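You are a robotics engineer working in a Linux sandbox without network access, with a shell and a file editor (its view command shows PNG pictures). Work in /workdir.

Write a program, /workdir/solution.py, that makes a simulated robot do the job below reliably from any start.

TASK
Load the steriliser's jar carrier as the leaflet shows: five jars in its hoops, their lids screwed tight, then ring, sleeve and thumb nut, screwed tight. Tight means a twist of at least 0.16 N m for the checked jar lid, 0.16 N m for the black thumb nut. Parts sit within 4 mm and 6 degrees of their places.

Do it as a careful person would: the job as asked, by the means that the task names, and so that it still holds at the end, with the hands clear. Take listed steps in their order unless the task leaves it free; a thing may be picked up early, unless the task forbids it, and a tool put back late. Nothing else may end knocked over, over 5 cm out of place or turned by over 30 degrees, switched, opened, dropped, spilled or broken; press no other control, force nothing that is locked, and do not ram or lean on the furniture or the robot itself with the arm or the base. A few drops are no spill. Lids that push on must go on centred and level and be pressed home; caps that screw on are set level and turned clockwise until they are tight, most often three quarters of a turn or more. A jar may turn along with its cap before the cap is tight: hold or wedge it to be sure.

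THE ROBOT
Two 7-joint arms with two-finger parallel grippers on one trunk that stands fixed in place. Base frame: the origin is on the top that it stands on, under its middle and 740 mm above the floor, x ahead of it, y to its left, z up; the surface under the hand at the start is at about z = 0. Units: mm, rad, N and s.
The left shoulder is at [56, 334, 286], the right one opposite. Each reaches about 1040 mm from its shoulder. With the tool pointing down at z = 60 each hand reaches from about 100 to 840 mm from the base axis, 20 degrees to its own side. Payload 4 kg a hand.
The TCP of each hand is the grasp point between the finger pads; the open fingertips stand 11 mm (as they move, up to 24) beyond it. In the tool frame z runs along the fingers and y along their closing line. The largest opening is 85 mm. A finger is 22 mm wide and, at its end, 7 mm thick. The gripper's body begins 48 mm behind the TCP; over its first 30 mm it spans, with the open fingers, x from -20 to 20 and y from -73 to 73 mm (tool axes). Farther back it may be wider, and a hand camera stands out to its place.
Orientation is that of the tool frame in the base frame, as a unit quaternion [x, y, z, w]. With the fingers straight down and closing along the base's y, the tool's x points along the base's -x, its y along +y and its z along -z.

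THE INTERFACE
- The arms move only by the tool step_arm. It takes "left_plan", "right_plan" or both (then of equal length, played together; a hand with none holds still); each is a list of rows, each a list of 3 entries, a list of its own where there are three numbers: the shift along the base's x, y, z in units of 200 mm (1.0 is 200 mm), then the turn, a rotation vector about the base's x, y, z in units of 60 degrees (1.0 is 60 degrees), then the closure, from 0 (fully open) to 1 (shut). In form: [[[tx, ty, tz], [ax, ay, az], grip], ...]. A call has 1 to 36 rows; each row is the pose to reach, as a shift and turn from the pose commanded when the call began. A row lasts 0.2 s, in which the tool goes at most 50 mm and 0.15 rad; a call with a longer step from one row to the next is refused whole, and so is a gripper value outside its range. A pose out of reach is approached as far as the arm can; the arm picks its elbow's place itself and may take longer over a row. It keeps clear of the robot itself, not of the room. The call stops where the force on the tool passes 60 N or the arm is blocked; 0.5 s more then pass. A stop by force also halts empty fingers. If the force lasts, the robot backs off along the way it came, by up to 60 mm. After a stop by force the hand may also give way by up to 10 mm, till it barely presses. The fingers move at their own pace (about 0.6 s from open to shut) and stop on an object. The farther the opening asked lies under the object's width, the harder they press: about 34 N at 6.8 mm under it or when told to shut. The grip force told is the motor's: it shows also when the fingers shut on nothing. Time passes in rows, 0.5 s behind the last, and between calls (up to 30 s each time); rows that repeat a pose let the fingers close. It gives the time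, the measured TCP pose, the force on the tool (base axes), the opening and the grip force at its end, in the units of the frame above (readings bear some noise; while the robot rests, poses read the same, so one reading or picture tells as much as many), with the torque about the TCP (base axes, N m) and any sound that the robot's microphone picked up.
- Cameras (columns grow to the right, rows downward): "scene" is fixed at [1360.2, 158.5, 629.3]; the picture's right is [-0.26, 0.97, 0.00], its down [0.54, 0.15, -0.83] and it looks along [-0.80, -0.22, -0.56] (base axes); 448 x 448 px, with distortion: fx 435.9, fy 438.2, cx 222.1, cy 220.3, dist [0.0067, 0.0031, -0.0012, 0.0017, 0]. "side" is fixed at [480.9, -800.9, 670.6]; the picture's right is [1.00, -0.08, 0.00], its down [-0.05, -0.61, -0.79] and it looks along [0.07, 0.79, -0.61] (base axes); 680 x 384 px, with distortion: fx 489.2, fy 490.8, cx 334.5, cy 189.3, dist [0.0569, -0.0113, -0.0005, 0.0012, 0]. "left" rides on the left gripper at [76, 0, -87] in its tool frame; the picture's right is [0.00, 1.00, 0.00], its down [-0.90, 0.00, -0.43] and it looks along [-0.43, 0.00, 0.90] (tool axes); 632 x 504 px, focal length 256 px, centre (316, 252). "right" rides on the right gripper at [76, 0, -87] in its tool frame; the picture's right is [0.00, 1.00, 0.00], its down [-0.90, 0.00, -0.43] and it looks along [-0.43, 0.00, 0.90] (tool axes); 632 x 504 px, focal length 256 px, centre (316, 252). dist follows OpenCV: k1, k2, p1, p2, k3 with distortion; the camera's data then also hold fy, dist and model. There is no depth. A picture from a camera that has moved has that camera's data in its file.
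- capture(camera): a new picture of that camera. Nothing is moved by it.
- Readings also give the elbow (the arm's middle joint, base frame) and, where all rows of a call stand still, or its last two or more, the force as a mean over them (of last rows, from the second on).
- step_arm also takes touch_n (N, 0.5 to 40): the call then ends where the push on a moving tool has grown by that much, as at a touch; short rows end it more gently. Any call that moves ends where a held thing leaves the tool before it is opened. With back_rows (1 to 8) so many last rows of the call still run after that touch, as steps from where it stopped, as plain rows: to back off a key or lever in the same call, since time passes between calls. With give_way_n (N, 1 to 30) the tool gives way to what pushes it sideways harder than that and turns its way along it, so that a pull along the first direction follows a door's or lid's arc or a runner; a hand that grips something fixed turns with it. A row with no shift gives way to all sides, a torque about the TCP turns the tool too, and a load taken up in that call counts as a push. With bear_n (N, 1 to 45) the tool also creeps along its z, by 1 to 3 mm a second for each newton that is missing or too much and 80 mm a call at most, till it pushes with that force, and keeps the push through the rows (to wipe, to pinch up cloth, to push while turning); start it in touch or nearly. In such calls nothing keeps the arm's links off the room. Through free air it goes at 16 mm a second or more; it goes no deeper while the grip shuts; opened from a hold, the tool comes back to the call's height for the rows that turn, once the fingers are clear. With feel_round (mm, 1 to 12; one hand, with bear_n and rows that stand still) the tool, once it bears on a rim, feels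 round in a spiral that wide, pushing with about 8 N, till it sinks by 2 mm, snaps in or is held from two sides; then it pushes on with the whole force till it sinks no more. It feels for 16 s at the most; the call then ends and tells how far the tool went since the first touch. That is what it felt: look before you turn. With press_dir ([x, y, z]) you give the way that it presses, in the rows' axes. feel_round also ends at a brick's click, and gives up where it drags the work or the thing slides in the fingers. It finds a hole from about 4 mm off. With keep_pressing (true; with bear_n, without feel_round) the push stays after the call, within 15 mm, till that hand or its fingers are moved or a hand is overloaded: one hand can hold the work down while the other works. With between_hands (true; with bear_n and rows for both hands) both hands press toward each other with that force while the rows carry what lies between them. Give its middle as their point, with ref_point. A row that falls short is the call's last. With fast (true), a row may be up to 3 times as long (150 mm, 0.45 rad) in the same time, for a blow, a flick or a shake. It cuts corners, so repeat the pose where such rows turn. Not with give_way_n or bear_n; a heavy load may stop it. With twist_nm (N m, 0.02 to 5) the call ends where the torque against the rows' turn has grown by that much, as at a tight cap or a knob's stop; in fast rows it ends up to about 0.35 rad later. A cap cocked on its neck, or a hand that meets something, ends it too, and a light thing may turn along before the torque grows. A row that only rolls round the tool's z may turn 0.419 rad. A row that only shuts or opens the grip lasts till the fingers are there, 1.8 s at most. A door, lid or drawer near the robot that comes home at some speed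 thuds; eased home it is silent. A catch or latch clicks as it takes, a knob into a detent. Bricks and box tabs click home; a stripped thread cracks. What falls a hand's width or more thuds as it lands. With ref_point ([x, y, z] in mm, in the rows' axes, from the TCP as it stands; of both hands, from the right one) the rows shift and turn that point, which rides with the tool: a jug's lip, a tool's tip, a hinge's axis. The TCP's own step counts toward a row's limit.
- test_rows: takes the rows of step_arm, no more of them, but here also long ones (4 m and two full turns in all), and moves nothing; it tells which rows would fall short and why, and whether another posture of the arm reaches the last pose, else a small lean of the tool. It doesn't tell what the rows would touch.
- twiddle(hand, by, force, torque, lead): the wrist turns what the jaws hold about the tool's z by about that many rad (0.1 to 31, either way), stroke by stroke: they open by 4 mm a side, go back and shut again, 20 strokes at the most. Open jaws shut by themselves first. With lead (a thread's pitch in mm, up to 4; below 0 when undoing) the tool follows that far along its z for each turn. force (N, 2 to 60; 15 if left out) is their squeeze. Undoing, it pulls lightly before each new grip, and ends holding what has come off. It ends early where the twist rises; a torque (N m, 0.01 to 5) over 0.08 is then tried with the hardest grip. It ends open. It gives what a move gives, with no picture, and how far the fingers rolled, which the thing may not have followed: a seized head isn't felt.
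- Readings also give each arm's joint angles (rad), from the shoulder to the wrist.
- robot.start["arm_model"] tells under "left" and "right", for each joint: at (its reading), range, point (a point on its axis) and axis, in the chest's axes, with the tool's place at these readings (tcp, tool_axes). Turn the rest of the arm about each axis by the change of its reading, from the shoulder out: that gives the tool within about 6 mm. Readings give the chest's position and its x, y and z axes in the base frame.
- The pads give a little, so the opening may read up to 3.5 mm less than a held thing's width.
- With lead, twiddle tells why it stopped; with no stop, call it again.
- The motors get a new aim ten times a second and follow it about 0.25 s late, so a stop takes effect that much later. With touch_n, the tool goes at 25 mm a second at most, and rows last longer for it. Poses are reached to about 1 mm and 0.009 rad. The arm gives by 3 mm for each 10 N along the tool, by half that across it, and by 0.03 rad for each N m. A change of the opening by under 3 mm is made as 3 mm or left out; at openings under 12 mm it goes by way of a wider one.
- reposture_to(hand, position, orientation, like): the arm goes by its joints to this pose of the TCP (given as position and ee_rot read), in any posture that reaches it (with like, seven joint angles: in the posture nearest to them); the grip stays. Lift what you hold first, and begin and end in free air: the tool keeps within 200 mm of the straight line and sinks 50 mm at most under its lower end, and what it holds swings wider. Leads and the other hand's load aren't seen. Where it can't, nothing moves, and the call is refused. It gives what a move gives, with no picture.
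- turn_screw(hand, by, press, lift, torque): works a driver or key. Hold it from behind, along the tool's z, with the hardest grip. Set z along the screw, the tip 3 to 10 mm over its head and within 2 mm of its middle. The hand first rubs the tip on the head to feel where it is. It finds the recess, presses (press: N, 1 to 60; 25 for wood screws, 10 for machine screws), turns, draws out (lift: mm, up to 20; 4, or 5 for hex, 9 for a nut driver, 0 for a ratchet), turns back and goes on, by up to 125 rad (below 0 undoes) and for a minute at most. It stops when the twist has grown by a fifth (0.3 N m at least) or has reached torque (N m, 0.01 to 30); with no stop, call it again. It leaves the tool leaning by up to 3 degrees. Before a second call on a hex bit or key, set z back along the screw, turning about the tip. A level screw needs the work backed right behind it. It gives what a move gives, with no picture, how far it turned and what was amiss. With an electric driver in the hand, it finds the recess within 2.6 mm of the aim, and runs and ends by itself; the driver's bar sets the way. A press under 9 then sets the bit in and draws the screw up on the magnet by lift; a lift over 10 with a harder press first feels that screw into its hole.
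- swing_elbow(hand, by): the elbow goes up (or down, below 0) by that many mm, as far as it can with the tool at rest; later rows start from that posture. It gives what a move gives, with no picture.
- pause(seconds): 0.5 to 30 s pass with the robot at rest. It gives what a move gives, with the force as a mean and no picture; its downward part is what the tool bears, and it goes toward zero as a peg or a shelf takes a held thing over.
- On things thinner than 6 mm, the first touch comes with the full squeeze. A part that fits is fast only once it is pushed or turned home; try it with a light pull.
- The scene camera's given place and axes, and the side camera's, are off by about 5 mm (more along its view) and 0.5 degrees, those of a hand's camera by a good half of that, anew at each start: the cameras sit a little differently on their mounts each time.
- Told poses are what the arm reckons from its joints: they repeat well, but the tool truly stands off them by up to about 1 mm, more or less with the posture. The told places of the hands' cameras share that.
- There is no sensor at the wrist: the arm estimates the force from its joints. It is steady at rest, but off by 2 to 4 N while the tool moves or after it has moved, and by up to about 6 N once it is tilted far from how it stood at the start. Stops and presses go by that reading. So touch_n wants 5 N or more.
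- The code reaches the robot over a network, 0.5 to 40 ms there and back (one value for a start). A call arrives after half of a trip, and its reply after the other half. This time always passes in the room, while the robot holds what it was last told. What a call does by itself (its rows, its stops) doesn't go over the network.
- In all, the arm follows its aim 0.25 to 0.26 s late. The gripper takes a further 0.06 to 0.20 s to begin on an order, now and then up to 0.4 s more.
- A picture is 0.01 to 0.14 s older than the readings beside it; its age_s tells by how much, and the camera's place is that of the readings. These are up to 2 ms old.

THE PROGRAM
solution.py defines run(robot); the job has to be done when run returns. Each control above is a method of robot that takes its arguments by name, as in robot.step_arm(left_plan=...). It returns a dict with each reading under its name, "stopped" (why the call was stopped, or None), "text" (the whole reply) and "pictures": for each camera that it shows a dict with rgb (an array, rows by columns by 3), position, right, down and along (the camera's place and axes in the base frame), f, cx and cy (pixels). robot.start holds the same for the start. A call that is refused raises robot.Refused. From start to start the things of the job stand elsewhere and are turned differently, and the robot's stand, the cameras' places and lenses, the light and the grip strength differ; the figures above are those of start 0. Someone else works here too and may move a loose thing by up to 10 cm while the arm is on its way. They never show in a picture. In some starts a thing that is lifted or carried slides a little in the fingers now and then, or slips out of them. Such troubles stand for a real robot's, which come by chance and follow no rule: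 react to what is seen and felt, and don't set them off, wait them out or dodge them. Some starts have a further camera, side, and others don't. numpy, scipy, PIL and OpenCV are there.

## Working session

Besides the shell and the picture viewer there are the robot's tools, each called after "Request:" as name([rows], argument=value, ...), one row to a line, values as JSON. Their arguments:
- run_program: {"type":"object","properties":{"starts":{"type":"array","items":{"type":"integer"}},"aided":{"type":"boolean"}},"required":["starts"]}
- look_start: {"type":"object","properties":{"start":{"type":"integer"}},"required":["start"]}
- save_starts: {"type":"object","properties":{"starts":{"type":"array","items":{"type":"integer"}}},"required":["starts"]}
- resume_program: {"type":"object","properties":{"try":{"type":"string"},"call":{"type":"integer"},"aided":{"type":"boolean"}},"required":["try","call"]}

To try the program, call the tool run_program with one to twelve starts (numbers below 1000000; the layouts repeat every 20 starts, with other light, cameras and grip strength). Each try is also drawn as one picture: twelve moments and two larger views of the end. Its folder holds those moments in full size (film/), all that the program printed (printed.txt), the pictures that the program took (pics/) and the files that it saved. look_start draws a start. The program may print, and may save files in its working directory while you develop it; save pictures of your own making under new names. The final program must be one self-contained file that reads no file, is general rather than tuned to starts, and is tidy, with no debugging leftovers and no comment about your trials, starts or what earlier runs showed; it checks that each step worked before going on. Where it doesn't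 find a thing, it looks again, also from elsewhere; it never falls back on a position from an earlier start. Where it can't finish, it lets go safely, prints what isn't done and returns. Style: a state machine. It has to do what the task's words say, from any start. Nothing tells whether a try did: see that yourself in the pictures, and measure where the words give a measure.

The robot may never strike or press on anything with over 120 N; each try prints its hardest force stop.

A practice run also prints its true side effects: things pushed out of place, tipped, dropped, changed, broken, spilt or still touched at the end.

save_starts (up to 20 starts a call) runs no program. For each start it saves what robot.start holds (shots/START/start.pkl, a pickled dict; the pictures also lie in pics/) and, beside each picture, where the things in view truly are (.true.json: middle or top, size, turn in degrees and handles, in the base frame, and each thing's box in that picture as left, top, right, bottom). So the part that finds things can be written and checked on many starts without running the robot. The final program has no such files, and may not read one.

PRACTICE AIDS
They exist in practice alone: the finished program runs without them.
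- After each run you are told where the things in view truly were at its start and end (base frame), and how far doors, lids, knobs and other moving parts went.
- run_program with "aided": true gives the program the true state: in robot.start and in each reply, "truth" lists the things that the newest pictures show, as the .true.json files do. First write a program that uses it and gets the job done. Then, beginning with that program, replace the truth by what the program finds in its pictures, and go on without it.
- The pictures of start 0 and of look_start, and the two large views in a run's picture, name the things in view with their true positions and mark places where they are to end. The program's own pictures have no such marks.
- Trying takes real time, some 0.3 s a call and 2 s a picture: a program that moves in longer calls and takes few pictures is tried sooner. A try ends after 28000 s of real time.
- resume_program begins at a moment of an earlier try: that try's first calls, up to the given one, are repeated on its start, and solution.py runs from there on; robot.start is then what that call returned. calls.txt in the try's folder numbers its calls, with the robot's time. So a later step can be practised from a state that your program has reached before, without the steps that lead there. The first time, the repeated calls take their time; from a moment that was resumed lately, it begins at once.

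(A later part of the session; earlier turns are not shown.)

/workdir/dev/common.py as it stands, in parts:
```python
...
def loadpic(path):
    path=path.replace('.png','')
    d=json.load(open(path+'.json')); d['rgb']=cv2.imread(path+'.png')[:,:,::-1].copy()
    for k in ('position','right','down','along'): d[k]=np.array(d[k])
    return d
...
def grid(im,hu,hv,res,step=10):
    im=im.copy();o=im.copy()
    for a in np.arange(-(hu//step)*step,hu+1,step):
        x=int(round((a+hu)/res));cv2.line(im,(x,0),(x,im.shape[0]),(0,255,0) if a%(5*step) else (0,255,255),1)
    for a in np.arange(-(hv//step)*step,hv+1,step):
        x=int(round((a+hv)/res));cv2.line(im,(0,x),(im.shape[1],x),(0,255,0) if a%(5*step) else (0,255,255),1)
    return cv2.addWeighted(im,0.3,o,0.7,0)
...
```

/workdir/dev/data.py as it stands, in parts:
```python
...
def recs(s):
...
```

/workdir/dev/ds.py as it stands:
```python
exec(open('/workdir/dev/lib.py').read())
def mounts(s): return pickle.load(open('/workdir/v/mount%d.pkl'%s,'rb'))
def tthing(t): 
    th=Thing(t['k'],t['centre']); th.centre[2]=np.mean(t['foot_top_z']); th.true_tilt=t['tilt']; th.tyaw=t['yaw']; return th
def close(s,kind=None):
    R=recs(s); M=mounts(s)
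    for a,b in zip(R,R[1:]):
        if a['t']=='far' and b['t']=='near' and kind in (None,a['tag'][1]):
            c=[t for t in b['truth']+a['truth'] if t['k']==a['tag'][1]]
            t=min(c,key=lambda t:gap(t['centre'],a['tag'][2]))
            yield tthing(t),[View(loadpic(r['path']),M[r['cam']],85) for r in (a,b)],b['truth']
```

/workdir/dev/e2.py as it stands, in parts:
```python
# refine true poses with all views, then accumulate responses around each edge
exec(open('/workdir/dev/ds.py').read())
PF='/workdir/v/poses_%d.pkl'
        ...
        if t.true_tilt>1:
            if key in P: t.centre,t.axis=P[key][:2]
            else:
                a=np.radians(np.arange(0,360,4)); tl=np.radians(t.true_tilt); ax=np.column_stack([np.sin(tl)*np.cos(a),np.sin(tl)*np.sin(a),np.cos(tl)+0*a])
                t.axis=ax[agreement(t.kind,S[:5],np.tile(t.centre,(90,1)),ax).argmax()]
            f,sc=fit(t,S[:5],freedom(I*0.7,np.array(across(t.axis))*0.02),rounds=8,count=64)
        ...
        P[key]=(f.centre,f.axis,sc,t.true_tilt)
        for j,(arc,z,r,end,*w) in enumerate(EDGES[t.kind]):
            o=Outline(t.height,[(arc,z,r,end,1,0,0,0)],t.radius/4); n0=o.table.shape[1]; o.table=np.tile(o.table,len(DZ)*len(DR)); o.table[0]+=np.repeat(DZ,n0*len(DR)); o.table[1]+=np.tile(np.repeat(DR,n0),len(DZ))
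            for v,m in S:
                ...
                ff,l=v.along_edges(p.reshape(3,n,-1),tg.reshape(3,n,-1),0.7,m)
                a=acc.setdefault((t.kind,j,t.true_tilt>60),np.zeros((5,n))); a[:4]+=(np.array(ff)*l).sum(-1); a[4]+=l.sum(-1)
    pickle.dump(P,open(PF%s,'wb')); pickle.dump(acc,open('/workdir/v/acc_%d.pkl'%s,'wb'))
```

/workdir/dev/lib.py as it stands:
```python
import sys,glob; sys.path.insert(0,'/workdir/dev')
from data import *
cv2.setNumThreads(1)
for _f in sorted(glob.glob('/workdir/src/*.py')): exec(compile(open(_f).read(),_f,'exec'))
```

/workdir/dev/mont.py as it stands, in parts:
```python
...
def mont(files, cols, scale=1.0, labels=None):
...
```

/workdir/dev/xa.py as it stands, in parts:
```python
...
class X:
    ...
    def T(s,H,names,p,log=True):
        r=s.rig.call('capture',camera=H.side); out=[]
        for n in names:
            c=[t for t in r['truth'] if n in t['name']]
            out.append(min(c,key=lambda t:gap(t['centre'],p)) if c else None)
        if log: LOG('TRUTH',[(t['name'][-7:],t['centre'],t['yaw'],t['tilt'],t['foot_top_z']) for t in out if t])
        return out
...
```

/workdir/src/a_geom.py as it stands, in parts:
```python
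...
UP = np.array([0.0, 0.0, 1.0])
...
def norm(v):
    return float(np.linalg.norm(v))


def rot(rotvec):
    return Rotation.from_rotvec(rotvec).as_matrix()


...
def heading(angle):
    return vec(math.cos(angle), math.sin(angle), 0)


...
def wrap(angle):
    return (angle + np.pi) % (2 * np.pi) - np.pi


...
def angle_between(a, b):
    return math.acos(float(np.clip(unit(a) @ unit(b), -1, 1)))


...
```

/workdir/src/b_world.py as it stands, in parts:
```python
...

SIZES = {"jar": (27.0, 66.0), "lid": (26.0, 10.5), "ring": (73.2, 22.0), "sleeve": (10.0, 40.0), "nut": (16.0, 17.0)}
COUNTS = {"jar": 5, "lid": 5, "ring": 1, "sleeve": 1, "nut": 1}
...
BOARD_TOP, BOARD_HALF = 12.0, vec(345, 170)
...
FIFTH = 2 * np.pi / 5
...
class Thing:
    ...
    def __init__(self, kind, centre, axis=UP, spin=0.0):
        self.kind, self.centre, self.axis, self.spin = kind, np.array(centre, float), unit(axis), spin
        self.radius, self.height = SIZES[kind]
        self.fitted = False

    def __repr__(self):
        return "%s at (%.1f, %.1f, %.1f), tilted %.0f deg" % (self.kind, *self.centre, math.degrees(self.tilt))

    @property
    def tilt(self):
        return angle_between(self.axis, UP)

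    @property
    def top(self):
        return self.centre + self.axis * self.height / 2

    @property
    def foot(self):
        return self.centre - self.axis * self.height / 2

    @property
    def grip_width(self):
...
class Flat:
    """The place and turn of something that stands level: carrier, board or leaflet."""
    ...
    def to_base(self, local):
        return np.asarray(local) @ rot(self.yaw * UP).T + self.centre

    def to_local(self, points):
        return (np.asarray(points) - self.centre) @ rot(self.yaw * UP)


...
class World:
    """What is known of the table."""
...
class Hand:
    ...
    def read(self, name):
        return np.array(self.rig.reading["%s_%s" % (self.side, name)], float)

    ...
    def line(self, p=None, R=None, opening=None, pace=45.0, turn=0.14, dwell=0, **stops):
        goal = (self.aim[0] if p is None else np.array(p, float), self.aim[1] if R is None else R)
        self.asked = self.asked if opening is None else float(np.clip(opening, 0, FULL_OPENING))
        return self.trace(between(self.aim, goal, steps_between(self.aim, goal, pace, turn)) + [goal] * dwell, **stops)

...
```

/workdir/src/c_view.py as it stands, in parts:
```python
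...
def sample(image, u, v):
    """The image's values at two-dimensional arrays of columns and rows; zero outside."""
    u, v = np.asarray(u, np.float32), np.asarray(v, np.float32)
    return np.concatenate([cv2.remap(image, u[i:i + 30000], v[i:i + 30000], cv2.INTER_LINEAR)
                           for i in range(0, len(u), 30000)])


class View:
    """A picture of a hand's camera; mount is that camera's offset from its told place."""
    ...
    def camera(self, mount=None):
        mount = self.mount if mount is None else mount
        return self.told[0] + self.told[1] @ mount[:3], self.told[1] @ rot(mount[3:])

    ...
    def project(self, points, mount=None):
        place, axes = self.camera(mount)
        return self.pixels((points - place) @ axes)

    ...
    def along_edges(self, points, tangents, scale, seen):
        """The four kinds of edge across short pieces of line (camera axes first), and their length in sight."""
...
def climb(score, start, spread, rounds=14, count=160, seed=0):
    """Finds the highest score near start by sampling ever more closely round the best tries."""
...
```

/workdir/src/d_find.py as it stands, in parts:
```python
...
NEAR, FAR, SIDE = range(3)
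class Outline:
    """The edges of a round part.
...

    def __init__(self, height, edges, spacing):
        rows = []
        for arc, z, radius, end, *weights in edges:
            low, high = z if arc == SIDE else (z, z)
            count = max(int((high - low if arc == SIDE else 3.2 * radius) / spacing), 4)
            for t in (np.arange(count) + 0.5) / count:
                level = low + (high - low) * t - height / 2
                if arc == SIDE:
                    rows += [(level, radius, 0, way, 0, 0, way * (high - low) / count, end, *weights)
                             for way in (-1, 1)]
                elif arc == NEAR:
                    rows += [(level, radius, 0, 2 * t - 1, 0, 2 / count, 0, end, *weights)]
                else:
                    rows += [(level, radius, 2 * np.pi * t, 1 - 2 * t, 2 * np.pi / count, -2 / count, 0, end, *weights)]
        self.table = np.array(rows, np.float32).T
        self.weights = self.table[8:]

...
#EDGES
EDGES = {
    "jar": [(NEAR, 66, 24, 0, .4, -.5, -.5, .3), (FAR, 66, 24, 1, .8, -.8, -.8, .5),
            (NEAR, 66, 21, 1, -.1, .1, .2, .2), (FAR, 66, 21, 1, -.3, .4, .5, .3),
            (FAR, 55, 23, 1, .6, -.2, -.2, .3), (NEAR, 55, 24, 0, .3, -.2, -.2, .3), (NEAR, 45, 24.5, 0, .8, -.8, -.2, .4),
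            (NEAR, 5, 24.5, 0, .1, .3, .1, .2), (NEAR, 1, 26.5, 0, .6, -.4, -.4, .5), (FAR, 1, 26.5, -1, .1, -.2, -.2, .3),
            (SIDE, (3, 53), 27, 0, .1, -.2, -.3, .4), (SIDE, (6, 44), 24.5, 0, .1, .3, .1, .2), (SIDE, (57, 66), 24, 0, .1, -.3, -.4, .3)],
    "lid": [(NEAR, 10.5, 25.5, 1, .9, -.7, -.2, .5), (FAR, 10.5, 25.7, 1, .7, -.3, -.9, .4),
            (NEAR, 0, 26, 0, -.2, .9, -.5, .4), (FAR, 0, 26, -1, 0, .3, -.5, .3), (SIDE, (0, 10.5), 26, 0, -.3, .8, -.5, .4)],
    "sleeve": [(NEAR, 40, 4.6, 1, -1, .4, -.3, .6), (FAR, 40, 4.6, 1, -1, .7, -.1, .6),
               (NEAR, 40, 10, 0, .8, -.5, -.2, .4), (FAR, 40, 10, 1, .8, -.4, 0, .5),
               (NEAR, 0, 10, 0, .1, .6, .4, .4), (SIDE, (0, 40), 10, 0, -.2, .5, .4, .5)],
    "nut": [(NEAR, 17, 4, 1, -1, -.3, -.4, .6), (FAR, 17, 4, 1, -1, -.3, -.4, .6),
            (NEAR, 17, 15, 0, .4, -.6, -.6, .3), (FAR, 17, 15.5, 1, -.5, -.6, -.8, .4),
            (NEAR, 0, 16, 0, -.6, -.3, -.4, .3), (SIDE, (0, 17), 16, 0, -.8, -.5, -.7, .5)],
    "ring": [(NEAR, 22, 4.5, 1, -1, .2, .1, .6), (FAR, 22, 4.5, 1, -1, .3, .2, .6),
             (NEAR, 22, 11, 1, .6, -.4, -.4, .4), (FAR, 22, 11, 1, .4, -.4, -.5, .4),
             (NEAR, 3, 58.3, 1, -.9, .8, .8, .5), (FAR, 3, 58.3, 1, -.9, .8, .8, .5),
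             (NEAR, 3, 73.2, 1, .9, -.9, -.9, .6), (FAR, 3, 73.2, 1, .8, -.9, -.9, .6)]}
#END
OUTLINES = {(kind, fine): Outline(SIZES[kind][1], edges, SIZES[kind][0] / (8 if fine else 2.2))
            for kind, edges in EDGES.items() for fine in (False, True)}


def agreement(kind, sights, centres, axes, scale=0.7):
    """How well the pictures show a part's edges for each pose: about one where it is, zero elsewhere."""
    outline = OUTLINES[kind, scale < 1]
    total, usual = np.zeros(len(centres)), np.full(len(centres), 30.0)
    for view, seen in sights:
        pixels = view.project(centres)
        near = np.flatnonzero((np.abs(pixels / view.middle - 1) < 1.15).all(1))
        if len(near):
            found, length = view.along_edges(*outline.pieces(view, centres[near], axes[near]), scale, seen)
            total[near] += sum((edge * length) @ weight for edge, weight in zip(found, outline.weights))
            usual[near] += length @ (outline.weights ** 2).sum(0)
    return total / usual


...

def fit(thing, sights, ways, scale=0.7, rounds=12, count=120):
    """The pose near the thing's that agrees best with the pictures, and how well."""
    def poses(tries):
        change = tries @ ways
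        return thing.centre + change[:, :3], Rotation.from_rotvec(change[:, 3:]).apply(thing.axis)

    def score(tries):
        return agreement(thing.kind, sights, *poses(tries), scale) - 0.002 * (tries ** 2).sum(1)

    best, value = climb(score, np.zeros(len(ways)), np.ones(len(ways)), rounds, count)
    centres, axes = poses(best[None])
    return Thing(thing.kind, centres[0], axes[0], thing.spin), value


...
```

View /workdir/v/a.png

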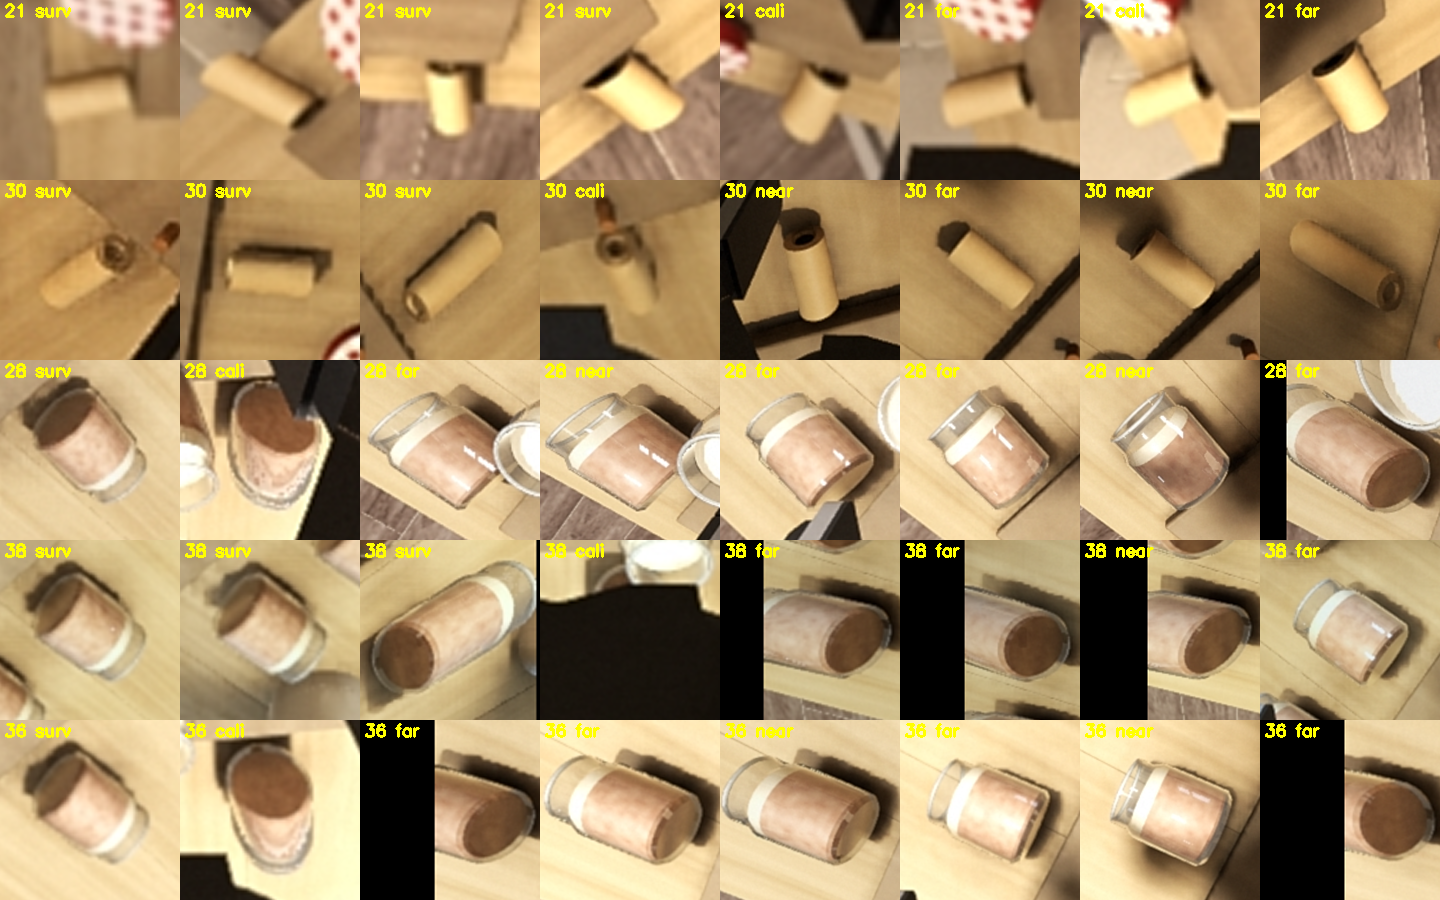

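```bash
cd /workdir; python3 - <<'E'
s=open('src/d_find.py').read()
i,j=s.index('#EDGES'),s.index('#END')
s=s[:i]+'''#EDGES
EDGES = {
    "jar": [(NEAR, 66, 23.5, 0, 1, -.8, -.9, .6), (FAR, 66, 23.5, 1, 1.1, -1.1, -1.1, .8),
            (FAR, 66, 20.5, 1, -.5, .5, .7, .3), (FAR, 52, 23.5, 1, .4, -.2, -.1, .4),
            (NEAR, 44.5, 24.6, 0, 1.1, -.9, -.4, .7), (NEAR, 5, 24.3, 0, -.2, .7, .3, .2),
            (NEAR, 2.5, 27, 0, .8, -.7, -.7, .7), (SIDE, (3, 51), 27.2, 0, .1, -.4, -.5, .5)],
    "lying jar": [(NEAR, 66, 23.5, 0, .3, .1, .2, .3), (FAR, 66, 23.5, 1, .5, -.3, -.4, .6),
                  (NEAR, 52, 24.5, 0, -.5, 0, 0, .4), (NEAR, 44.5, 24.6, 0, .8, -.8, -.5, .5),
                  (NEAR, 4, 23.5, 0, .5, -.2, -.2, .3), (FAR, 4, 23.5, -1, .3, -.3, 0, .3), (NEAR, 1.5, 26.5, 0, .4, -.4, -.4, .3),
                  (SIDE, (3, 51), 27.2, 0, .1, -.3, -.5, .6), (SIDE, (6, 44), 24.7, 0, 0, .6, 0, .3),
                  (SIDE, (57, 66), 23, 0, -.4, .1, -.2, .3)],
    "lid": [(NEAR, 10.5, 25.9, 1, 1.2, -.9, -.5, .7), (FAR, 10.5, 25.9, 1, 1, -.4, -1.1, .6),
            (NEAR, .5, 26, 0, -.4, 1, -.6, .6), (SIDE, (0, 10.5), 26.3, 0, -.1, .7, -.6, .2)],
    "sleeve": [(NEAR, 40, 4.4, 1, -1.2, .6, -.2, .8), (FAR, 40, 4.4, 1, -1.1, .7, 0, .7),
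               (NEAR, 40, 10, 0, 1.1, -.8, -.6, .7), (FAR, 40, 10, 1, 1, -.5, -.2, .7),
               (NEAR, 0, 9.8, 0, -.5, .7, .6, .5), (SIDE, (0, 40), 9.8, 0, -.1, .4, .4, .5)],
    "lying sleeve": [(NEAR, 40, 10, 0, -.7, 0, 0, .6), (FAR, 40, 10, 1, -.4, .2, .2, .5),
                     (NEAR, 0, 10, 0, .7, 0, 0, .6), (FAR, 0, 10, -1, .4, -.2, -.2, .5),
                     (SIDE, (0, 40), 9.8, 0, .5, 0, .2, .5)],
    "nut": [(NEAR, 17, 3.9, 1, -1.1, -.3, -.5, .7), (FAR, 17, 3.9, 1, -1.2, -.3, -.5, .7),
            (NEAR, 17, 15, 0, .3, -.7, -.6, .3), (FAR, 16.5, 15, 1, -.7, -.7, -.8, .6),
            (NEAR, 1, 15, 0, -.6, -.3, -.4, .3), (SIDE, (0, 17), 15.3, 0, -.7, -.5, -.6, .5)],
    "ring": [(NEAR, 22, 4, 1, -1, .2, 0, .6), (FAR, 22, 4, 1, -1, .2, .1, .6),
             (NEAR, 22, 11, 1, .8, -.5, -.4, .5), (FAR, 22, 11.3, 1, .6, -.7, -.7, .4),
             (NEAR, 3, 57.3, 1, -.8, .8, .8, .5), (FAR, 3, 57.5, 1, -.9, .8, .8, .6),
             (NEAR, 3, 74, 1, .9, -1, -1, .7), (FAR, 3, 74.2, 1, .8, -1, -1, .6)]}
'''+s[j:]
s=s.replace('''OUTLINES = {(kind, fine): Outline(SIZES[kind][1], edges, SIZES[kind][0] / (8 if fine else 2.2))
            for kind, edges in EDGES.items() for fine in (False, True)}
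''','''OUTLINES = {(look, fine): Outline(look, 8 if fine else 2.2) for look in EDGES for fine in (False, True)}
''')
s=s.replace('''    def __init__(self, height, edges, spacing):
        rows = []
        for arc, z, radius, end, *weights in edges:''','''    def __init__(self, look, density):
        rows, (size, height) = [], SIZES[look.split()[-1]]
        for arc, z, radius, end, *weights in EDGES[look]:''').replace("3.2 * radius) / spacing)","3.2 * radius) * density / size)")
s=s.replace("def agreement(kind,","def agreement(look,").replace("OUTLINES[kind, scale < 1]","OUTLINES[look, scale < 1]")
s=s.replace("def fit(thing, sights, ways, scale=0.7, rounds=12, count=120):","def fit(thing, sights, ways, scale=0.7, rounds=12, count=120):").replace("agreement(thing.kind,","agreement(thing.look,")
open('src/d_find.py','w').write(s)
s=open('src/b_world.py').read()
s=s.replace('''    @property
    def top(self):''','''    @property
    def look(self):
        return "lying " + self.kind if self.tilt > 1.1 and self.kind in ("jar", "sleeve") else self.kind

    @property
    def top(self):''')
open('src/b_world.py','w').write(s)
s=open('dev/ds.py').read()
s=s.replace("th.tyaw=t['yaw']; return th","th.tyaw=t['yaw']\n    if t['tilt']>60: th.axis=heading(np.radians(t['yaw']-90))\n    return th")
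open('dev/ds.py','w').write(s)
s=open('dev/e2.py').read()
s=s.replace("            if key in P: t.centre,t.axis=P[key][:2]","            if t.true_tilt>60: pass\n            elif key in P: t.centre,t.axis=P[key][:2]")
s=s.replace("EDGES[t.kind]","EDGES[t.look]").replace("o=Outline(t.height,[(arc,z,r,end,1,0,0,0)],t.radius/4);","EDGES['x '+t.kind]=[(arc,z,r,end,1,0,0,0)]; o=Outline('x '+t.kind,4);").replace("(t.kind,j,t.true_tilt>60)","(t.look,j)").replace("t.true_tilt)\n","t.true_tilt,t.look)\n")
open('dev/e2.py','w').write(s)
E
cat > dev/e3.py <<'E'
exec(open('/workdir/dev/ds.py').read())
DZ=np.arange(-2,2.1,0.5); DR=np.arange(-1.5,1.6,0.25); acc={}; PP={}
for s in range(20,40):
    for k,a in pickle.load(open('/workdir/v/acc_%d.pkl'%s,'rb')).items(): acc[k]=acc.get(k,0)+a
    for k,p in pickle.load(open('/workdir/v/poses_%d.pkl'%s,'rb')).items(): PP.setdefault(p[4],[]).append((*(p[0]-k[1:]),p[2],p[3]-np.degrees(angle_between(p[1],UP))))
for kind in EDGES:
    p=np.array(PP[kind]); print(kind,'mean',p[:,[0,1,2,4]].mean(0),'sd',p[:,[0,1,2,4]].std(0),'score',np.percentile(p[:,3],[0,5,50,95]))
    for j,e in enumerate(EDGES[kind]):
        a=acc.get((kind,j))
        m=(a[:4]/(a[4]+1e-6)).reshape(4,len(DZ),len(DR)); g=(m*np.array(e[4:])[:,None,None]).sum(0); iz,ir=np.unravel_index(g.argmax(),g.shape); ir0=g[4].argmax()
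        print(' %s %s %s | %+.1f %+.2f (%+.2f)'%('NFS'[e[0]],e[1],e[2],DZ[iz],DR[ir],DR[ir0]),*m[:,4,ir0].round(1))
E
(python3 dev/e2.py $(seq 20 29) & python3 dev/e2.py $(seq 30 39); wait); python3 dev/e3.py
```

```text
jar mean [-0.17  0.08  0.    0.  ] sd [0.89 0.61 0.   0.  ] score [0.79 0.94 1.08 1.23]
 N 66 23.5 | +0.0 +0.00 (+0.00) 1.1 -0.8 -0.9 0.6
 F 66 23.5 | +0.0 +0.00 (+0.00) 1.1 -1.1 -1.1 0.8
 F 66 20.5 | +0.5 -0.50 (-0.25) -0.5 0.6 0.7 0.3
 F 52 23.5 | -0.5 +0.00 (-0.25) 0.8 -0.4 -0.3 0.4
 N 44.5 24.6 | -0.5 +0.00 (+0.25) 1.2 -1.0 -0.4 0.7
 N 5 24.3 | -1.5 +0.25 (+0.75) -0.4 0.7 0.4 0.3
 N 2.5 27 | +0.0 +0.00 (+0.00) 1.0 -0.8 -0.8 0.8
 S (3, 51) 27.2 | -2.0 +0.00 (+0.00) 0.2 -0.4 -0.5 0.5
lying jar mean [ 0.49  0.5  -0.44 -0.06] sd [0.85 0.37 0.77 0.48] score [0.43 0.46 1.29 1.36]
 N 66 23.5 | +0.5 -0.50 (-0.25) -0.1 0.4 0.6 0.4
 F 66 23.5 | +0.0 +0.25 (+0.25) 0.6 -0.6 -0.7 0.7
 N 52 24.5 | +1.0 -1.50 (-1.00) -0.5 0.4 0.4 0.3
 N 44.5 24.6 | +0.0 -0.50 (-0.50) 0.7 -0.6 -0.5 0.4
 N 4 23.5 | +0.5 -1.25 (-0.50) 0.7 -0.2 -0.3 0.4
 F 4 23.5 | +0.5 -0.50 (-1.00) 0.6 -0.9 -0.6 0.4
 N 1.5 26.5 | +0.0 -0.25 (-0.25) 0.4 -0.5 -0.5 0.3
 S (3, 51) 27.2 | -1.5 +0.00 (+0.00) 0.2 -0.3 -0.5 0.7
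 S (6, 44) 24.7 | -1.0 +0.00 (+0.00) -0.0 0.6 -0.1 0.3
 S (57, 66) 23 | +1.0 +0.25 (+0.50) -0.7 0.4 0.0 0.4
lid mean [-0.13  0.12  0.43  0.06] sd [0.77 0.7  0.25 0.32] score [0.82 0.89 1.02 1.13]
 N 10.5 25.9 | -0.5 +0.00 (+0.00) 1.2 -1.0 -0.5 0.7
 F 10.5 25.9 | +0.0 +0.00 (+0.00) 1.0 -0.4 -1.1 0.6
 N 0.5 26 | +0.5 +0.25 (+0.25) -0.5 1.0 -0.6 0.6
 S (0, 10.5) 26.3 | -2.0 +0.50 (+0.75) 0.2 0.6 -0.7 0.3
sleeve mean [-0.21 -0.1   0.    0.  ] sd [0.5  0.71 0.   0.  ] score [0.59 0.61 1.05 1.19]
 N 40 4.4 | -0.5 +0.00 (+0.25) -1.2 0.7 -0.1 0.8
 F 40 4.4 | -1.0 +0.00 (-0.25) -1.1 0.7 0.0 0.7
 N 40 10 | +0.0 +0.00 (+0.00) 1.1 -0.8 -0.7 0.7
 F 40 10 | +0.5 +0.00 (+0.25) 1.0 -0.5 -0.2 0.7
 N 0 9.8 | +0.0 -0.25 (-0.25) -0.4 0.7 0.6 0.5
 S (0, 40) 9.8 | -2.0 +0.00 (+0.00) -0.1 0.4 0.4 0.5
lying sleeve mean [-0.18 -0.38  0.53 -0.95] sd [0.6  0.7  0.33 1.31] score [1.23 1.23 1.24 1.24]
 N 40 10 | +0.5 +0.25 (-0.25) -1.0 0.8 0.4 0.6
 F 40 10 | +0.0 +0.00 (+0.00) -0.5 0.3 0.2 0.3
 N 0 10 | -0.5 -0.50 (+0.00) 0.9 -0.5 0.3 0.6
 F 0 10 | -2.0 -1.00 (-0.25) 0.2 -0.9 -0.5 0.1
 S (0, 40) 9.8 | -2.0 +0.00 (+0.00) 0.8 -0.1 0.3 0.5
nut mean [-0.35 -0.1  -0.43  0.18] sd [0.67 0.89 0.21 0.55] score [0.78 0.82 1.03 1.18]
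 N 17 3.9 | +0.5 +0.00 (-0.25) -1.2 -0.4 -0.5 0.8
 F 17 3.9 | +0.5 +0.00 (+0.25) -1.2 -0.2 -0.4 0.7
 N 17 15 | -2.0 +0.00 (+0.50) 0.3 -0.7 -0.7 0.3
 F 16.5 15 | -1.0 +0.25 (-0.25) -0.7 -0.7 -0.8 0.6
 N 1 15 | +1.0 +0.00 (-0.25) -0.6 -0.3 -0.4 0.3
 S (0, 17) 15.3 | +2.0 +0.00 (+0.00) -0.7 -0.5 -0.6 0.5
ring mean [-0.12 -0.4   0.    0.  ] sd [0.63 0.72 0.   0.  ] score [1.04 1.05 1.25 1.37]
 N 22 4 | +0.5 +0.00 (-0.25) -1.2 0.3 0.2 0.8
 F 22 4 | +0.5 +0.00 (+0.25) -1.2 0.3 0.2 0.8
 N 22 11 | +0.0 +0.00 (+0.00) 1.0 -0.6 -0.5 0.6
 F 22 11.3 | +0.0 +0.25 (+0.25) 0.8 -0.8 -0.8 0.5
 N 3 57.3 | +0.5 +0.25 (+0.00) -1.1 1.0 1.0 0.7
 F 3 57.5 | +0.0 +0.00 (+0.00) -1.0 1.0 1.0 0.7
 N 3 74 | +0.5 +0.25 (+0.25) 1.1 -1.1 -1.1 0.9
 F 3 74.2 | +0.5 +0.00 (+0.25) 1.1 -1.1 -1.1 0.8
```

```bash
cd /workdir; python3 - <<'E'
s=open('src/d_find.py').read()
i,j=s.index('#EDGES'),s.index('#END')
s=s[:i]+'''EDGES = {
    "jar": [(NEAR, 66, 23.5, 0, 1.1, -.8, -.9, .6), (FAR, 66, 23.5, 1, 1.1, -1.1, -1.1, .8),
            (FAR, 66, 20.4, 1, -.5, .6, .7, .3), (FAR, 51.5, 23.5, 1, .8, -.4, -.3, .4),
            (NEAR, 44.2, 24.6, 0, 1.2, -1, -.4, .7), (NEAR, 3.5, 24.5, 0, -.4, .7, .4, .3),
            (NEAR, 2.5, 27, 0, 1, -.8, -.8, .8), (SIDE, (3, 51), 27.2, 0, .2, -.4, -.5, .5)],
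    "lying jar": [(NEAR, 66, 23.4, 0, -.1, .4, .6, .4), (FAR, 66, 23.5, 1, .6, -.6, -.7, .7),
                  (NEAR, 52, 23.5, 0, -.5, .4, .4, .3), (NEAR, 44.2, 24.4, 0, .8, -.7, -.5, .5),
                  (NEAR, 4.5, 22.7, 0, .7, -.2, -.3, .4), (FAR, 4.5, 23, -1, .6, -.9, -.6, .4),
                  (NEAR, 1.5, 26.3, 0, .4, -.5, -.5, .3), (SIDE, (3, 51), 27.2, 0, .2, -.3, -.5, .7),
                  (SIDE, (6, 44), 24.7, 0, 0, .6, -.1, .3), (SIDE, (57, 66), 23.3, 0, -.7, .4, 0, .4)],
    "lid": [(NEAR, 10.4, 25.9, 1, 1.2, -1, -.5, .7), (FAR, 10.4, 25.9, 1, 1, -.4, -1.1, .6),
            (NEAR, .7, 26.2, 0, -.5, 1, -.6, .6), (SIDE, (0, 10.5), 26.5, 0, 0, .6, -.7, .3)],
    "sleeve": [(NEAR, 39.5, 4.4, 1, -1.2, .7, -.1, .8), (FAR, 39.5, 4.4, 1, -1.1, .7, 0, .7),
               (NEAR, 40, 10, 0, 1, -.8, -.7, .7), (FAR, 40, 10.1, 1, .9, -.5, -.2, .7),
               (NEAR, 0, 9.7, 0, -.4, .7, .6, .5), (SIDE, (0, 40), 9.8, 0, -.1, .4, .4, .5)],
    "lying sleeve": [(NEAR, 40, 10, 0, -.9, .6, 0, .6), (FAR, 40, 10, 1, -.4, .5, .3, .3),
                     (NEAR, 0, 10, 0, .9, -.6, 0, .6), (FAR, 0, 10, -1, .4, -.5, -.3, .3),
                     (SIDE, (0, 40), 9.8, 0, .8, -.1, .3, .5)],
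    "nut": [(NEAR, 17.2, 3.9, 1, -1.2, -.4, -.5, .8), (FAR, 17.2, 3.9, 1, -1.2, -.2, -.4, .7),
            (NEAR, 16.5, 15.2, 0, .3, -.7, -.7, .3), (FAR, 16, 15.2, 1, -.7, -.7, -.8, .6),
            (NEAR, 1.5, 15, 0, -.6, -.3, -.4, .3), (SIDE, (0, 17), 15.3, 0, -.7, -.5, -.6, .5)],
    "ring": [(NEAR, 22.3, 4, 1, -1.2, .3, .2, .8), (FAR, 22.3, 4, 1, -1.2, .3, .2, .8),
             (NEAR, 22, 11, 1, 1, -.6, -.5, .6), (FAR, 22, 11.3, 1, .8, -.8, -.8, .5),
             (NEAR, 3.3, 57.4, 1, -1.1, 1, 1, .7), (FAR, 3.3, 57.4, 1, -1, 1, 1, .7),
             (NEAR, 3.3, 74.2, 1, 1.1, -1.1, -1.1, .9), (FAR, 3.3, 74.2, 1, 1.1, -1.1, -1.1, .8)]}
'''+s[j+5:]
open('src/d_find.py','w').write(s)
E
sed -i 's/"ring": (73.2, 22.0)/"ring": (74.0, 22.0)/' src/b_world.py
cat > dev/b1.py <<'E'
exec(open('/workdir/dev/ds.py').read())
ims=[];L=[]
for s in (20,22,26,29,33,37):
    M=mounts(s); R=[r for r in recs(s) if r['cam'] in M]; T={t['k']:t for r in recs(s) for t in r['truth']}
    V=[View(loadpic(r['path']),M[r['cam']],85) for r in R if r['t'] in('survey','calib')]
    def ortho(P):
        st=[]
        for v in V:
            u,w=np.moveaxis(v.project(P),-1,0); im=sample(v.rgb,u,w); im[sample(v.clear,u,w)<.9]=np.nan; st.append(im)
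        return np.nan_to_num(np.nanmedian(st,0))[:,:,::-1].astype(np.uint8)
    b=Flat(*T['board']['centre'][:2],np.radians(T['board']['yaw']))
    g=np.stack(np.meshgrid(np.arange(-400,400,2.),np.arange(220,-220,-2.),[22.]),-1)[:,:,0]; ims.append(grid(ortho(b.to_base(g)),400,220,2,50))
    l=Flat(*T['leaflet']['centre'][:2],np.radians(T['leaflet']['yaw']))
    if s==20: print(T['leaflet'],T['board'])
    a,c=np.meshgrid(np.arange(-250,250,2.),np.arange(400,-40,-2.)); an=np.radians(62)
    L.append(grid(ortho(l.to_base(np.dstack([a,-96.5+c*np.cos(an),c*np.sin(an)]))),250,200,2,50))
cv2.imwrite('/workdir/v/a.png',np.vstack([mont(ims,3),cv2.resize(mont(L,6),(1200,176))]))
E
python3 dev/b1.py 2>&1 | grep -v Warn
```

```text
  return np.nan_to_num(np.nanmedian(st,0))[:,:,::-1].astype(np.uint8)
{'name': 'leaflet', 'centre': [275.0, 186.0, 133.0], 'size': [420.0, 193.0, 265.0], 'yaw': 42.0, 'tilt': 0, 'foot_top_z': [0.0, 265.0], 'k': 'leaflet'} {'name': 'jar board', 'centre': [488.0, -35.0, 13.0], 'size': [690.0, 340.0, 26.0], 'yaw': 45.0, 'tilt': 0, 'foot_top_z': [0.0, 26.0], 'k': 'board'}
```

View /workdir/v/a.png

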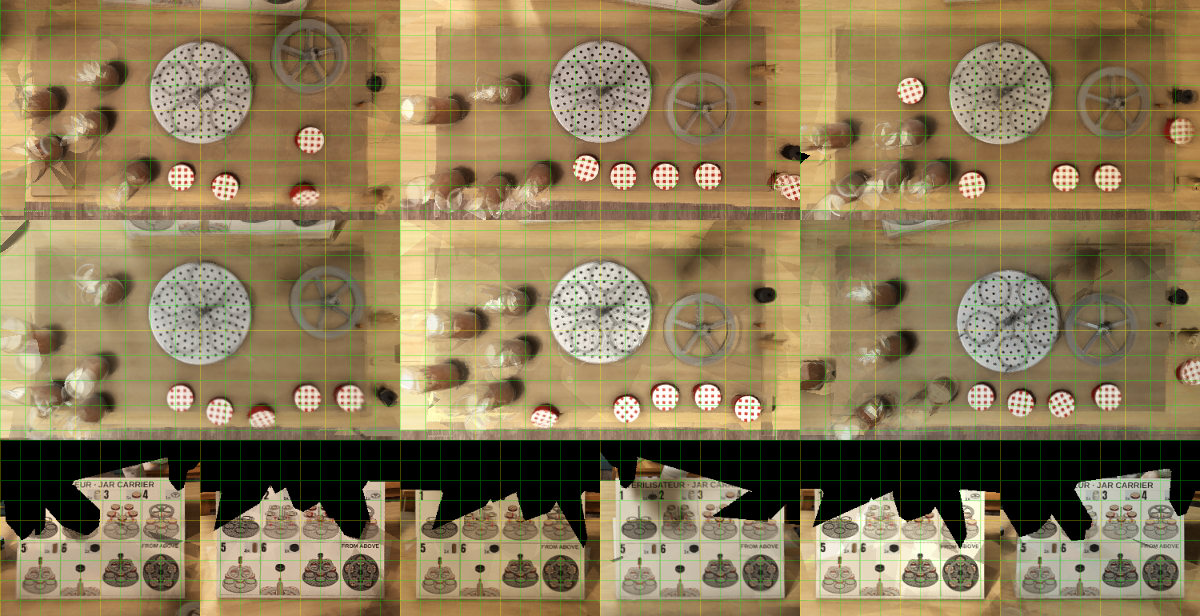

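```bash
cd /workdir; cat > dev/b2.py <<'E'
exec(open('/workdir/dev/ds.py').read())
acc={}; ims=[]
def lines(kind,d):
    if kind=='board':
        x,y=345+d,170+d; return {'front':((-x,-y,12),(x,-y,12)),'right':((x,-y,12),(x,y,12)),'back':((x,y,12),(-x,y,12)),'left':((-x,y,12),(-x,-y,12))}
    x=210+d; a=np.radians(63); s=lambda c:(-96.5+c*np.cos(a),c*np.sin(a))
    return {'bottom':((-x,*s(-d)),(x,*s(-d))),'right':((x,*s(0)),(x,*s(297))),'top':((x,*s(297+d)),(-x,*s(297+d))),'left':((-x,*s(297)),(-x,*s(0)))}
D=np.arange(-8,8.1,1)
for s in range(20,40):
    M=mounts(s); R=[r for r in recs(s) if r['cam'] in M]; T={t['k']:t for r in recs(s) for t in r['truth']}
    V=[View(loadpic(r['path']),M[r['cam']],85) for r in R if r['t'] in('survey',)]
    for kind in('board','leaflet'):
        b=Flat(*T[kind]['centre'][:2],np.radians(T[kind]['yaw']))
        for i,d in enumerate(D):
            for n,(p,q) in lines(kind,d).items():
                P=b.to_base(np.linspace(p,q,60))
                for v in V:
                    pl,A=v.camera(); l=((P-pl)@A).T[:,None]; f,ln=v.along_edges(l,np.gradient(l,axis=2),1.2,v.clear)
                    a=acc.setdefault((kind,n),np.zeros((len(D),5))); a[i,:4]+=(np.array(f)*ln).sum((1,2)); a[i,4]+=ln.sum()
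    b=Flat(*T['board']['centre'][:2],np.radians(T['board']['yaw']))
    V=[View(loadpic(r['path']),M[r['cam']],85) for r in R if r['t'] in('near','far')]; pg=b.to_base((315,0,26))
    v=min([v for v in V if sample(v.clear,*v.project(pg)[:,None,None])[0,0]>.5],key=lambda v:norm(v.camera()[0]-pg))
    g=np.stack(np.meshgrid(np.arange(275,355,.5),np.arange(40,-40,-.5),[26.]),-1)[:,:,0]; u,w=np.moveaxis(v.project(b.to_base(g)),-1,0); ims.append(grid(sample(v.rgb,u,w)[:,:,::-1].astype(np.uint8),40,40,.5,10))
for k,a in acc.items():
    m=a[:,:4]/a[:,4:]; i=m[:,3].argmax(); print(k,D[i],m[i].round(2),int(a[i,4]/20),m[:,3].round(1))
cv2.imwrite('/workdir/v/a.png',mont(ims,7))
E
python3 dev/b2.py 2>&1 | grep -v Warn
```

```text
('board', 'front') 0.0 [-0.52  0.05 -0.41  0.38] 1567 [0.  0.  0.1 0.1 0.2 0.3 0.4 0.4 0.4 0.4 0.3 0.2 0.2 0.1 0.1 0.1 0.1]
('board', 'right') -1.0 [ 0.25 -0.44 -0.69  0.71] 688 [0.1 0.1 0.1 0.2 0.4 0.5 0.7 0.7 0.5 0.4 0.4 0.4 0.4 0.3 0.3 0.2 0.1]
('board', 'back') -1.0 [-0.22 -0.26 -0.63  0.57] 1989 [0.  0.1 0.1 0.2 0.2 0.3 0.5 0.6 0.6 0.4 0.4 0.3 0.3 0.2 0.2 0.1 0.1]
('board', 'left') -1.0 [-0.97  0.4  -0.2   0.57] 535 [0.1 0.1 0.2 0.2 0.3 0.4 0.5 0.6 0.5 0.4 0.2 0.1 0.1 0.  0.  0.  0. ]
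('leaflet', 'bottom') -3.0 [ 1.08 -1.2  -1.22  0.82] 1191 [0.2 0.3 0.5 0.7 0.8 0.8 0.8 0.7 0.5 0.4 0.3 0.3 0.2 0.2 0.2 0.1 0.1]
('leaflet', 'right') 1.0 [ 1.14 -1.13 -1.14  0.86] 440 [0.1 0.1 0.1 0.1 0.1 0.2 0.4 0.6 0.8 0.9 0.7 0.4 0.2 0.1 0.1 0.  0. ]
('leaflet', 'top') 8.0 [ 0.34 -0.1  -0.03  0.27] 160 [-0.2 -0.2 -0.2 -0.2 -0.2 -0.1  0.   0.1  0.2  0.1  0.  -0.  -0.  -0.   0.   0.1  0.3]
('leaflet', 'left') 0.0 [ 0.54 -0.76 -0.85  0.67] 371 [0.1 0.1 0.1 0.1 0.2 0.3 0.4 0.6 0.7 0.6 0.5 0.4 0.3 0.2 0.2 0.1 0.1]
```

View /workdir/v/a.png

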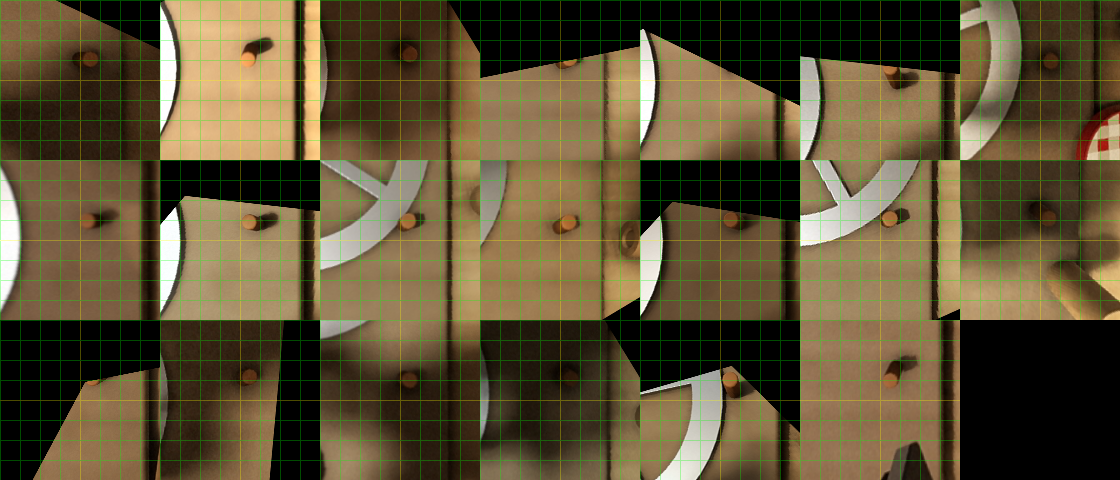

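```bash
cd /workdir; cat >> src/d_find.py <<'E'


# ---------------------------------------------------------------- straight edges: board, leaflet, spokes

def stitches(corners, weights, spacing):
    """Points and tangents along the lines from corner to corner, and how the edge there looks."""
    rows = []
    for a, b in zip(np.array(corners, float), np.array(corners[1:], float)):
        count = int(norm(b - a) / spacing) + 1
        rows += [np.r_[a + (b - a) * (k + 0.5) / count, (b - a) / count, weights] for k in range(count)]
    return np.array(rows, np.float32).T


BOARD_EDGES = stitches([(*(BOARD_HALF - 1) * signs, BOARD_TOP) for signs in
                        ((-1, -1), (1, -1), (1, 1), (-1, 1), (-1, -1))], (-.3, -.1, -.55, .55), 22)
LEAFLET_EDGES = stitches([(-210, 38, 265), (-210, -95, 3), (210, -95, 3), (210, 38, 265)], (1, -1.1, -1.1, .8), 18)
SPOKE_EDGES = np.hstack([stitches([rot(k * FIFTH * UP) @ (x, 3.6 * side, 0) for x in (17, 54)[::-side]],
                                  (1, -1, -1, .7), 6) for k in range(5) for side in (-1, 1)])


def line_agreement(edges, sights, places, yaws, scale):
    """How well the pictures show these edges for each place and turn about the vertical."""
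    turns = Rotation.from_rotvec(np.outer(yaws, UP)).as_matrix()
    total, usual = 0, 100
    for view, seen in sights:
        lens, frame = view.camera()
        local = (frame.T @ turns).astype(np.float32)
        points = local @ edges[:3] + ((places - lens) @ frame).astype(np.float32)[..., None]
        found, length = view.along_edges(*(a.transpose(1, 0, 2) for a in (points, local @ edges[3:6])), scale, seen)
        total = total + sum((edge * length) @ weight for edge, weight in zip(found, edges[6:]))
        usual = usual + length @ (edges[6:] ** 2).sum(0)
    return total / np.sqrt(usual) / np.sqrt(len(sights))


def search_flat(edges, views, centre, yaws, alongs, acrosses):
    """The board or the leaflet: first the line it stands along, then its place on that line."""
    sights = [(view, view.clear) for view in views]

    def score(tries, scale=1.8):
        at = complex(*centre[:2]) + (tries[:, 0] + 1j * tries[:, 1]) * np.exp(1j * tries[:, 2])
        return line_agreement(edges, sights, np.column_stack([at.real, at.imag, 0 * at.real]), tries[:, 2], scale)

    def better(start):
        tries = start + np.outer(alongs, (1, 0, 0))
        rough, _ = climb(score, tries[score(tries).argmax()], (8, 4, 0.02), 6, 64)
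        return climb(lambda tries: score(tries, 0.9), rough, (2, 1.5, 0.005), 6, 64)

    tries = np.stack(np.meshgrid([0.0], acrosses, yaws), -1).reshape(-1, 3)
    (along, side, yaw), value = max(map(better, peaks(tries * (1, 1, 300), score(tries), 20, 5) / (1, 1, 300)),
                                    key=lambda result: result[1])
    return Flat(*(centre + rot(yaw * UP) @ (along, side, 0))[:2], yaw), value


def peaks(places, values, apart, count):
    """The best places, each at some distance from the better ones."""
    kept, values = [], values.copy()
    while len(kept) < count and values.max() > -np.inf:
        kept.append(places[values.argmax()])
        values[np.linalg.norm(places[:, :3] - kept[-1][:3], axis=1) < apart] = -np.inf
    return np.array(kept)


def find_furniture(world, views):
    """Finds the board under the carrier and the leaflet behind it."""
    board, sure = search_flat(BOARD_EDGES, views, world.carrier.centre, np.arange(0, np.pi, 0.015),
                              np.arange(-250, 251, 5.0), np.arange(-90, 91, 5.0))
    if heading(board.yaw + np.pi / 2) @ board.centre > 0:
        board.yaw -= np.pi
    leaflet, surer = search_flat(LEAFLET_EDGES, views, board.to_base((0, 330, 0)),
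                                 board.yaw + np.arange(-0.5, 0.5, 0.018), np.arange(-300, 301, 5.0),
                                 np.arange(-100, 140, 4.0))
    find_furniture.dbg=(sure,surer)
    world.board, world.leaflet, world.pegs = board, leaflet, [board.to_base((320, 10, 0))]
E
cat > dev/b3.py <<'E'
exec(open('/workdir/dev/ds.py').read())
for s in map(int,sys.argv[1:]):
    t0=time.time(); M=mounts(s); R=[r for r in recs(s) if r['cam'] in M]; T={t['k']:t for r in recs(s)[:8] for t in r['truth']}
    V=[View(loadpic(r['path']),M[r['cam']],85) for r in R if r['t'] in('survey',)]
    w=World(); w.carrier=Flat(*T['carrier']['centre'][:2],0); find_furniture(w,V)
    print(s,*[(k,(f.centre-T[k]['centre'])[:2].round().tolist(),round(float(np.degrees(wrap(f.yaw-np.radians(T[k]['yaw'])))),1)) for k,f in(('board',w.board),('leaflet',w.leaflet))],np.round(find_furniture.dbg,1),w.board.to_local(w.leaflet.centre).round(),'%.1f'%(time.time()-t0))
E
cat > dev/par.sh <<'E'
#!/bin/bash
export OMP_NUM_THREADS=1 OPENBLAS_NUM_THREADS=1
python3 $1 $(seq 20 29) > /tmp/a.txt 2>&1 & python3 $1 $(seq 30 39) > /tmp/b.txt 2>&1; wait; cat /tmp/a.txt /tmp/b.txt | sed 's/  */ /g'
E
chmod +x dev/par.sh; dev/par.sh dev/b3.py
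```

```text
20 ('board', [-0.0, 1.0], 0.1) ('leaflet', [1.0, 1.0], 0.1) [22.5 39.5] [ 7. 305. 0.] 0.8
21 ('board', [0.0, -0.0], 0.2) ('leaflet', [0.0, -1.0], 0.5) [20. 42.8] [-49. 304. 0.] 0.7
22 ('board', [-2.0, -0.0], 0.2) ('leaflet', [-2.0, 1.0], -0.4) [23.9 37.8] [ 71. 320. 0.] 0.7
23 ('board', [-0.0, -0.0], 0.2) ('leaflet', [1.0, -1.0], -0.2) [24.7 43. ] [ 19. 309. 0.] 0.7
24 ('board', [-1.0, 1.0], 0.1) ('leaflet', [0.0, 1.0], 0.3) [22.9 38.8] [-11. 335. 0.] 0.7
25 ('board', [1.0, -1.0], -0.3) ('leaflet', [2.0, -1.0], 0.3) [23.3 40.2] [ 43. 333. 0.] 0.7
26 ('board', [0.0, 0.0], 0.0) ('leaflet', [1.0, 1.0], -0.3) [23.1 37.9] [ 88. 335. 0.] 0.7
27 ('board', [-1.0, -1.0], -0.1) ('leaflet', [2.0, 0.0], -0.3) [21. 37.9] [ 9. 319. 0.] 0.7
28 ('board', [0.0, -1.0], 0.1) ('leaflet', [2.0, -1.0], 0.1) [18.2 41.7] [ 60. 291. 0.] 0.7
29 ('board', [1.0, 0.0], -0.1) ('leaflet', [2.0, 1.0], 0.6) [20.4 34.5] [ 58. 293. 0.] 0.7
30 ('board', [0.0, 0.0], -0.1) ('leaflet', [0.0, -2.0], 0.2) [24.6 36.1] [ 32. 318. 0.] 0.8
31 ('board', [-1.0, 0.0], -0.1) ('leaflet', [2.0, 0.0], 0.3) [23.2 29.3] [ -3. 328. 0.] 0.8
32 ('board', [-1.0, 0.0], 0.0) ('leaflet', [1.0, 0.0], 0.1) [21.6 40.8] [128. 311. 0.] 0.7
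33 ('board', [-1.0, -0.0], 0.0) ('leaflet', [-0.0, 0.0], -0.3) [23. 38.8] [ 41. 329. 0.] 0.7
34 ('board', [-1.0, 1.0], 0.0) ('leaflet', [1.0, 0.0], 0.4) [24.9 32.1] [ 22. 344. 0.] 0.7
35 ('board', [-1.0, -1.0], 0.3) ('leaflet', [0.0, 0.0], 0.2) [22.9 42. ] [ 82. 300. 0.] 0.7
36 ('board', [0.0, -0.0], 0.1) ('leaflet', [0.0, -1.0], 0.4) [21.6 39.3] [ 51. 326. 0.] 0.7
37 ('board', [-1.0, 1.0], -0.1) ('leaflet', [-0.0, 0.0], -0.3) [24.8 30.5] [-45. 336. 0.] 0.8
38 ('board', [-1.0, 1.0], 0.1) ('leaflet', [2.0, 0.0], 0.1) [22.4 38.2] [-40. 296. 0.] 0.7
39 ('board', [-1.0, -0.0], 0.0) ('leaflet', [2.0, 0.0], -0.1) [23.4 36.1] [ 5. 337. 0.] 0.7
```

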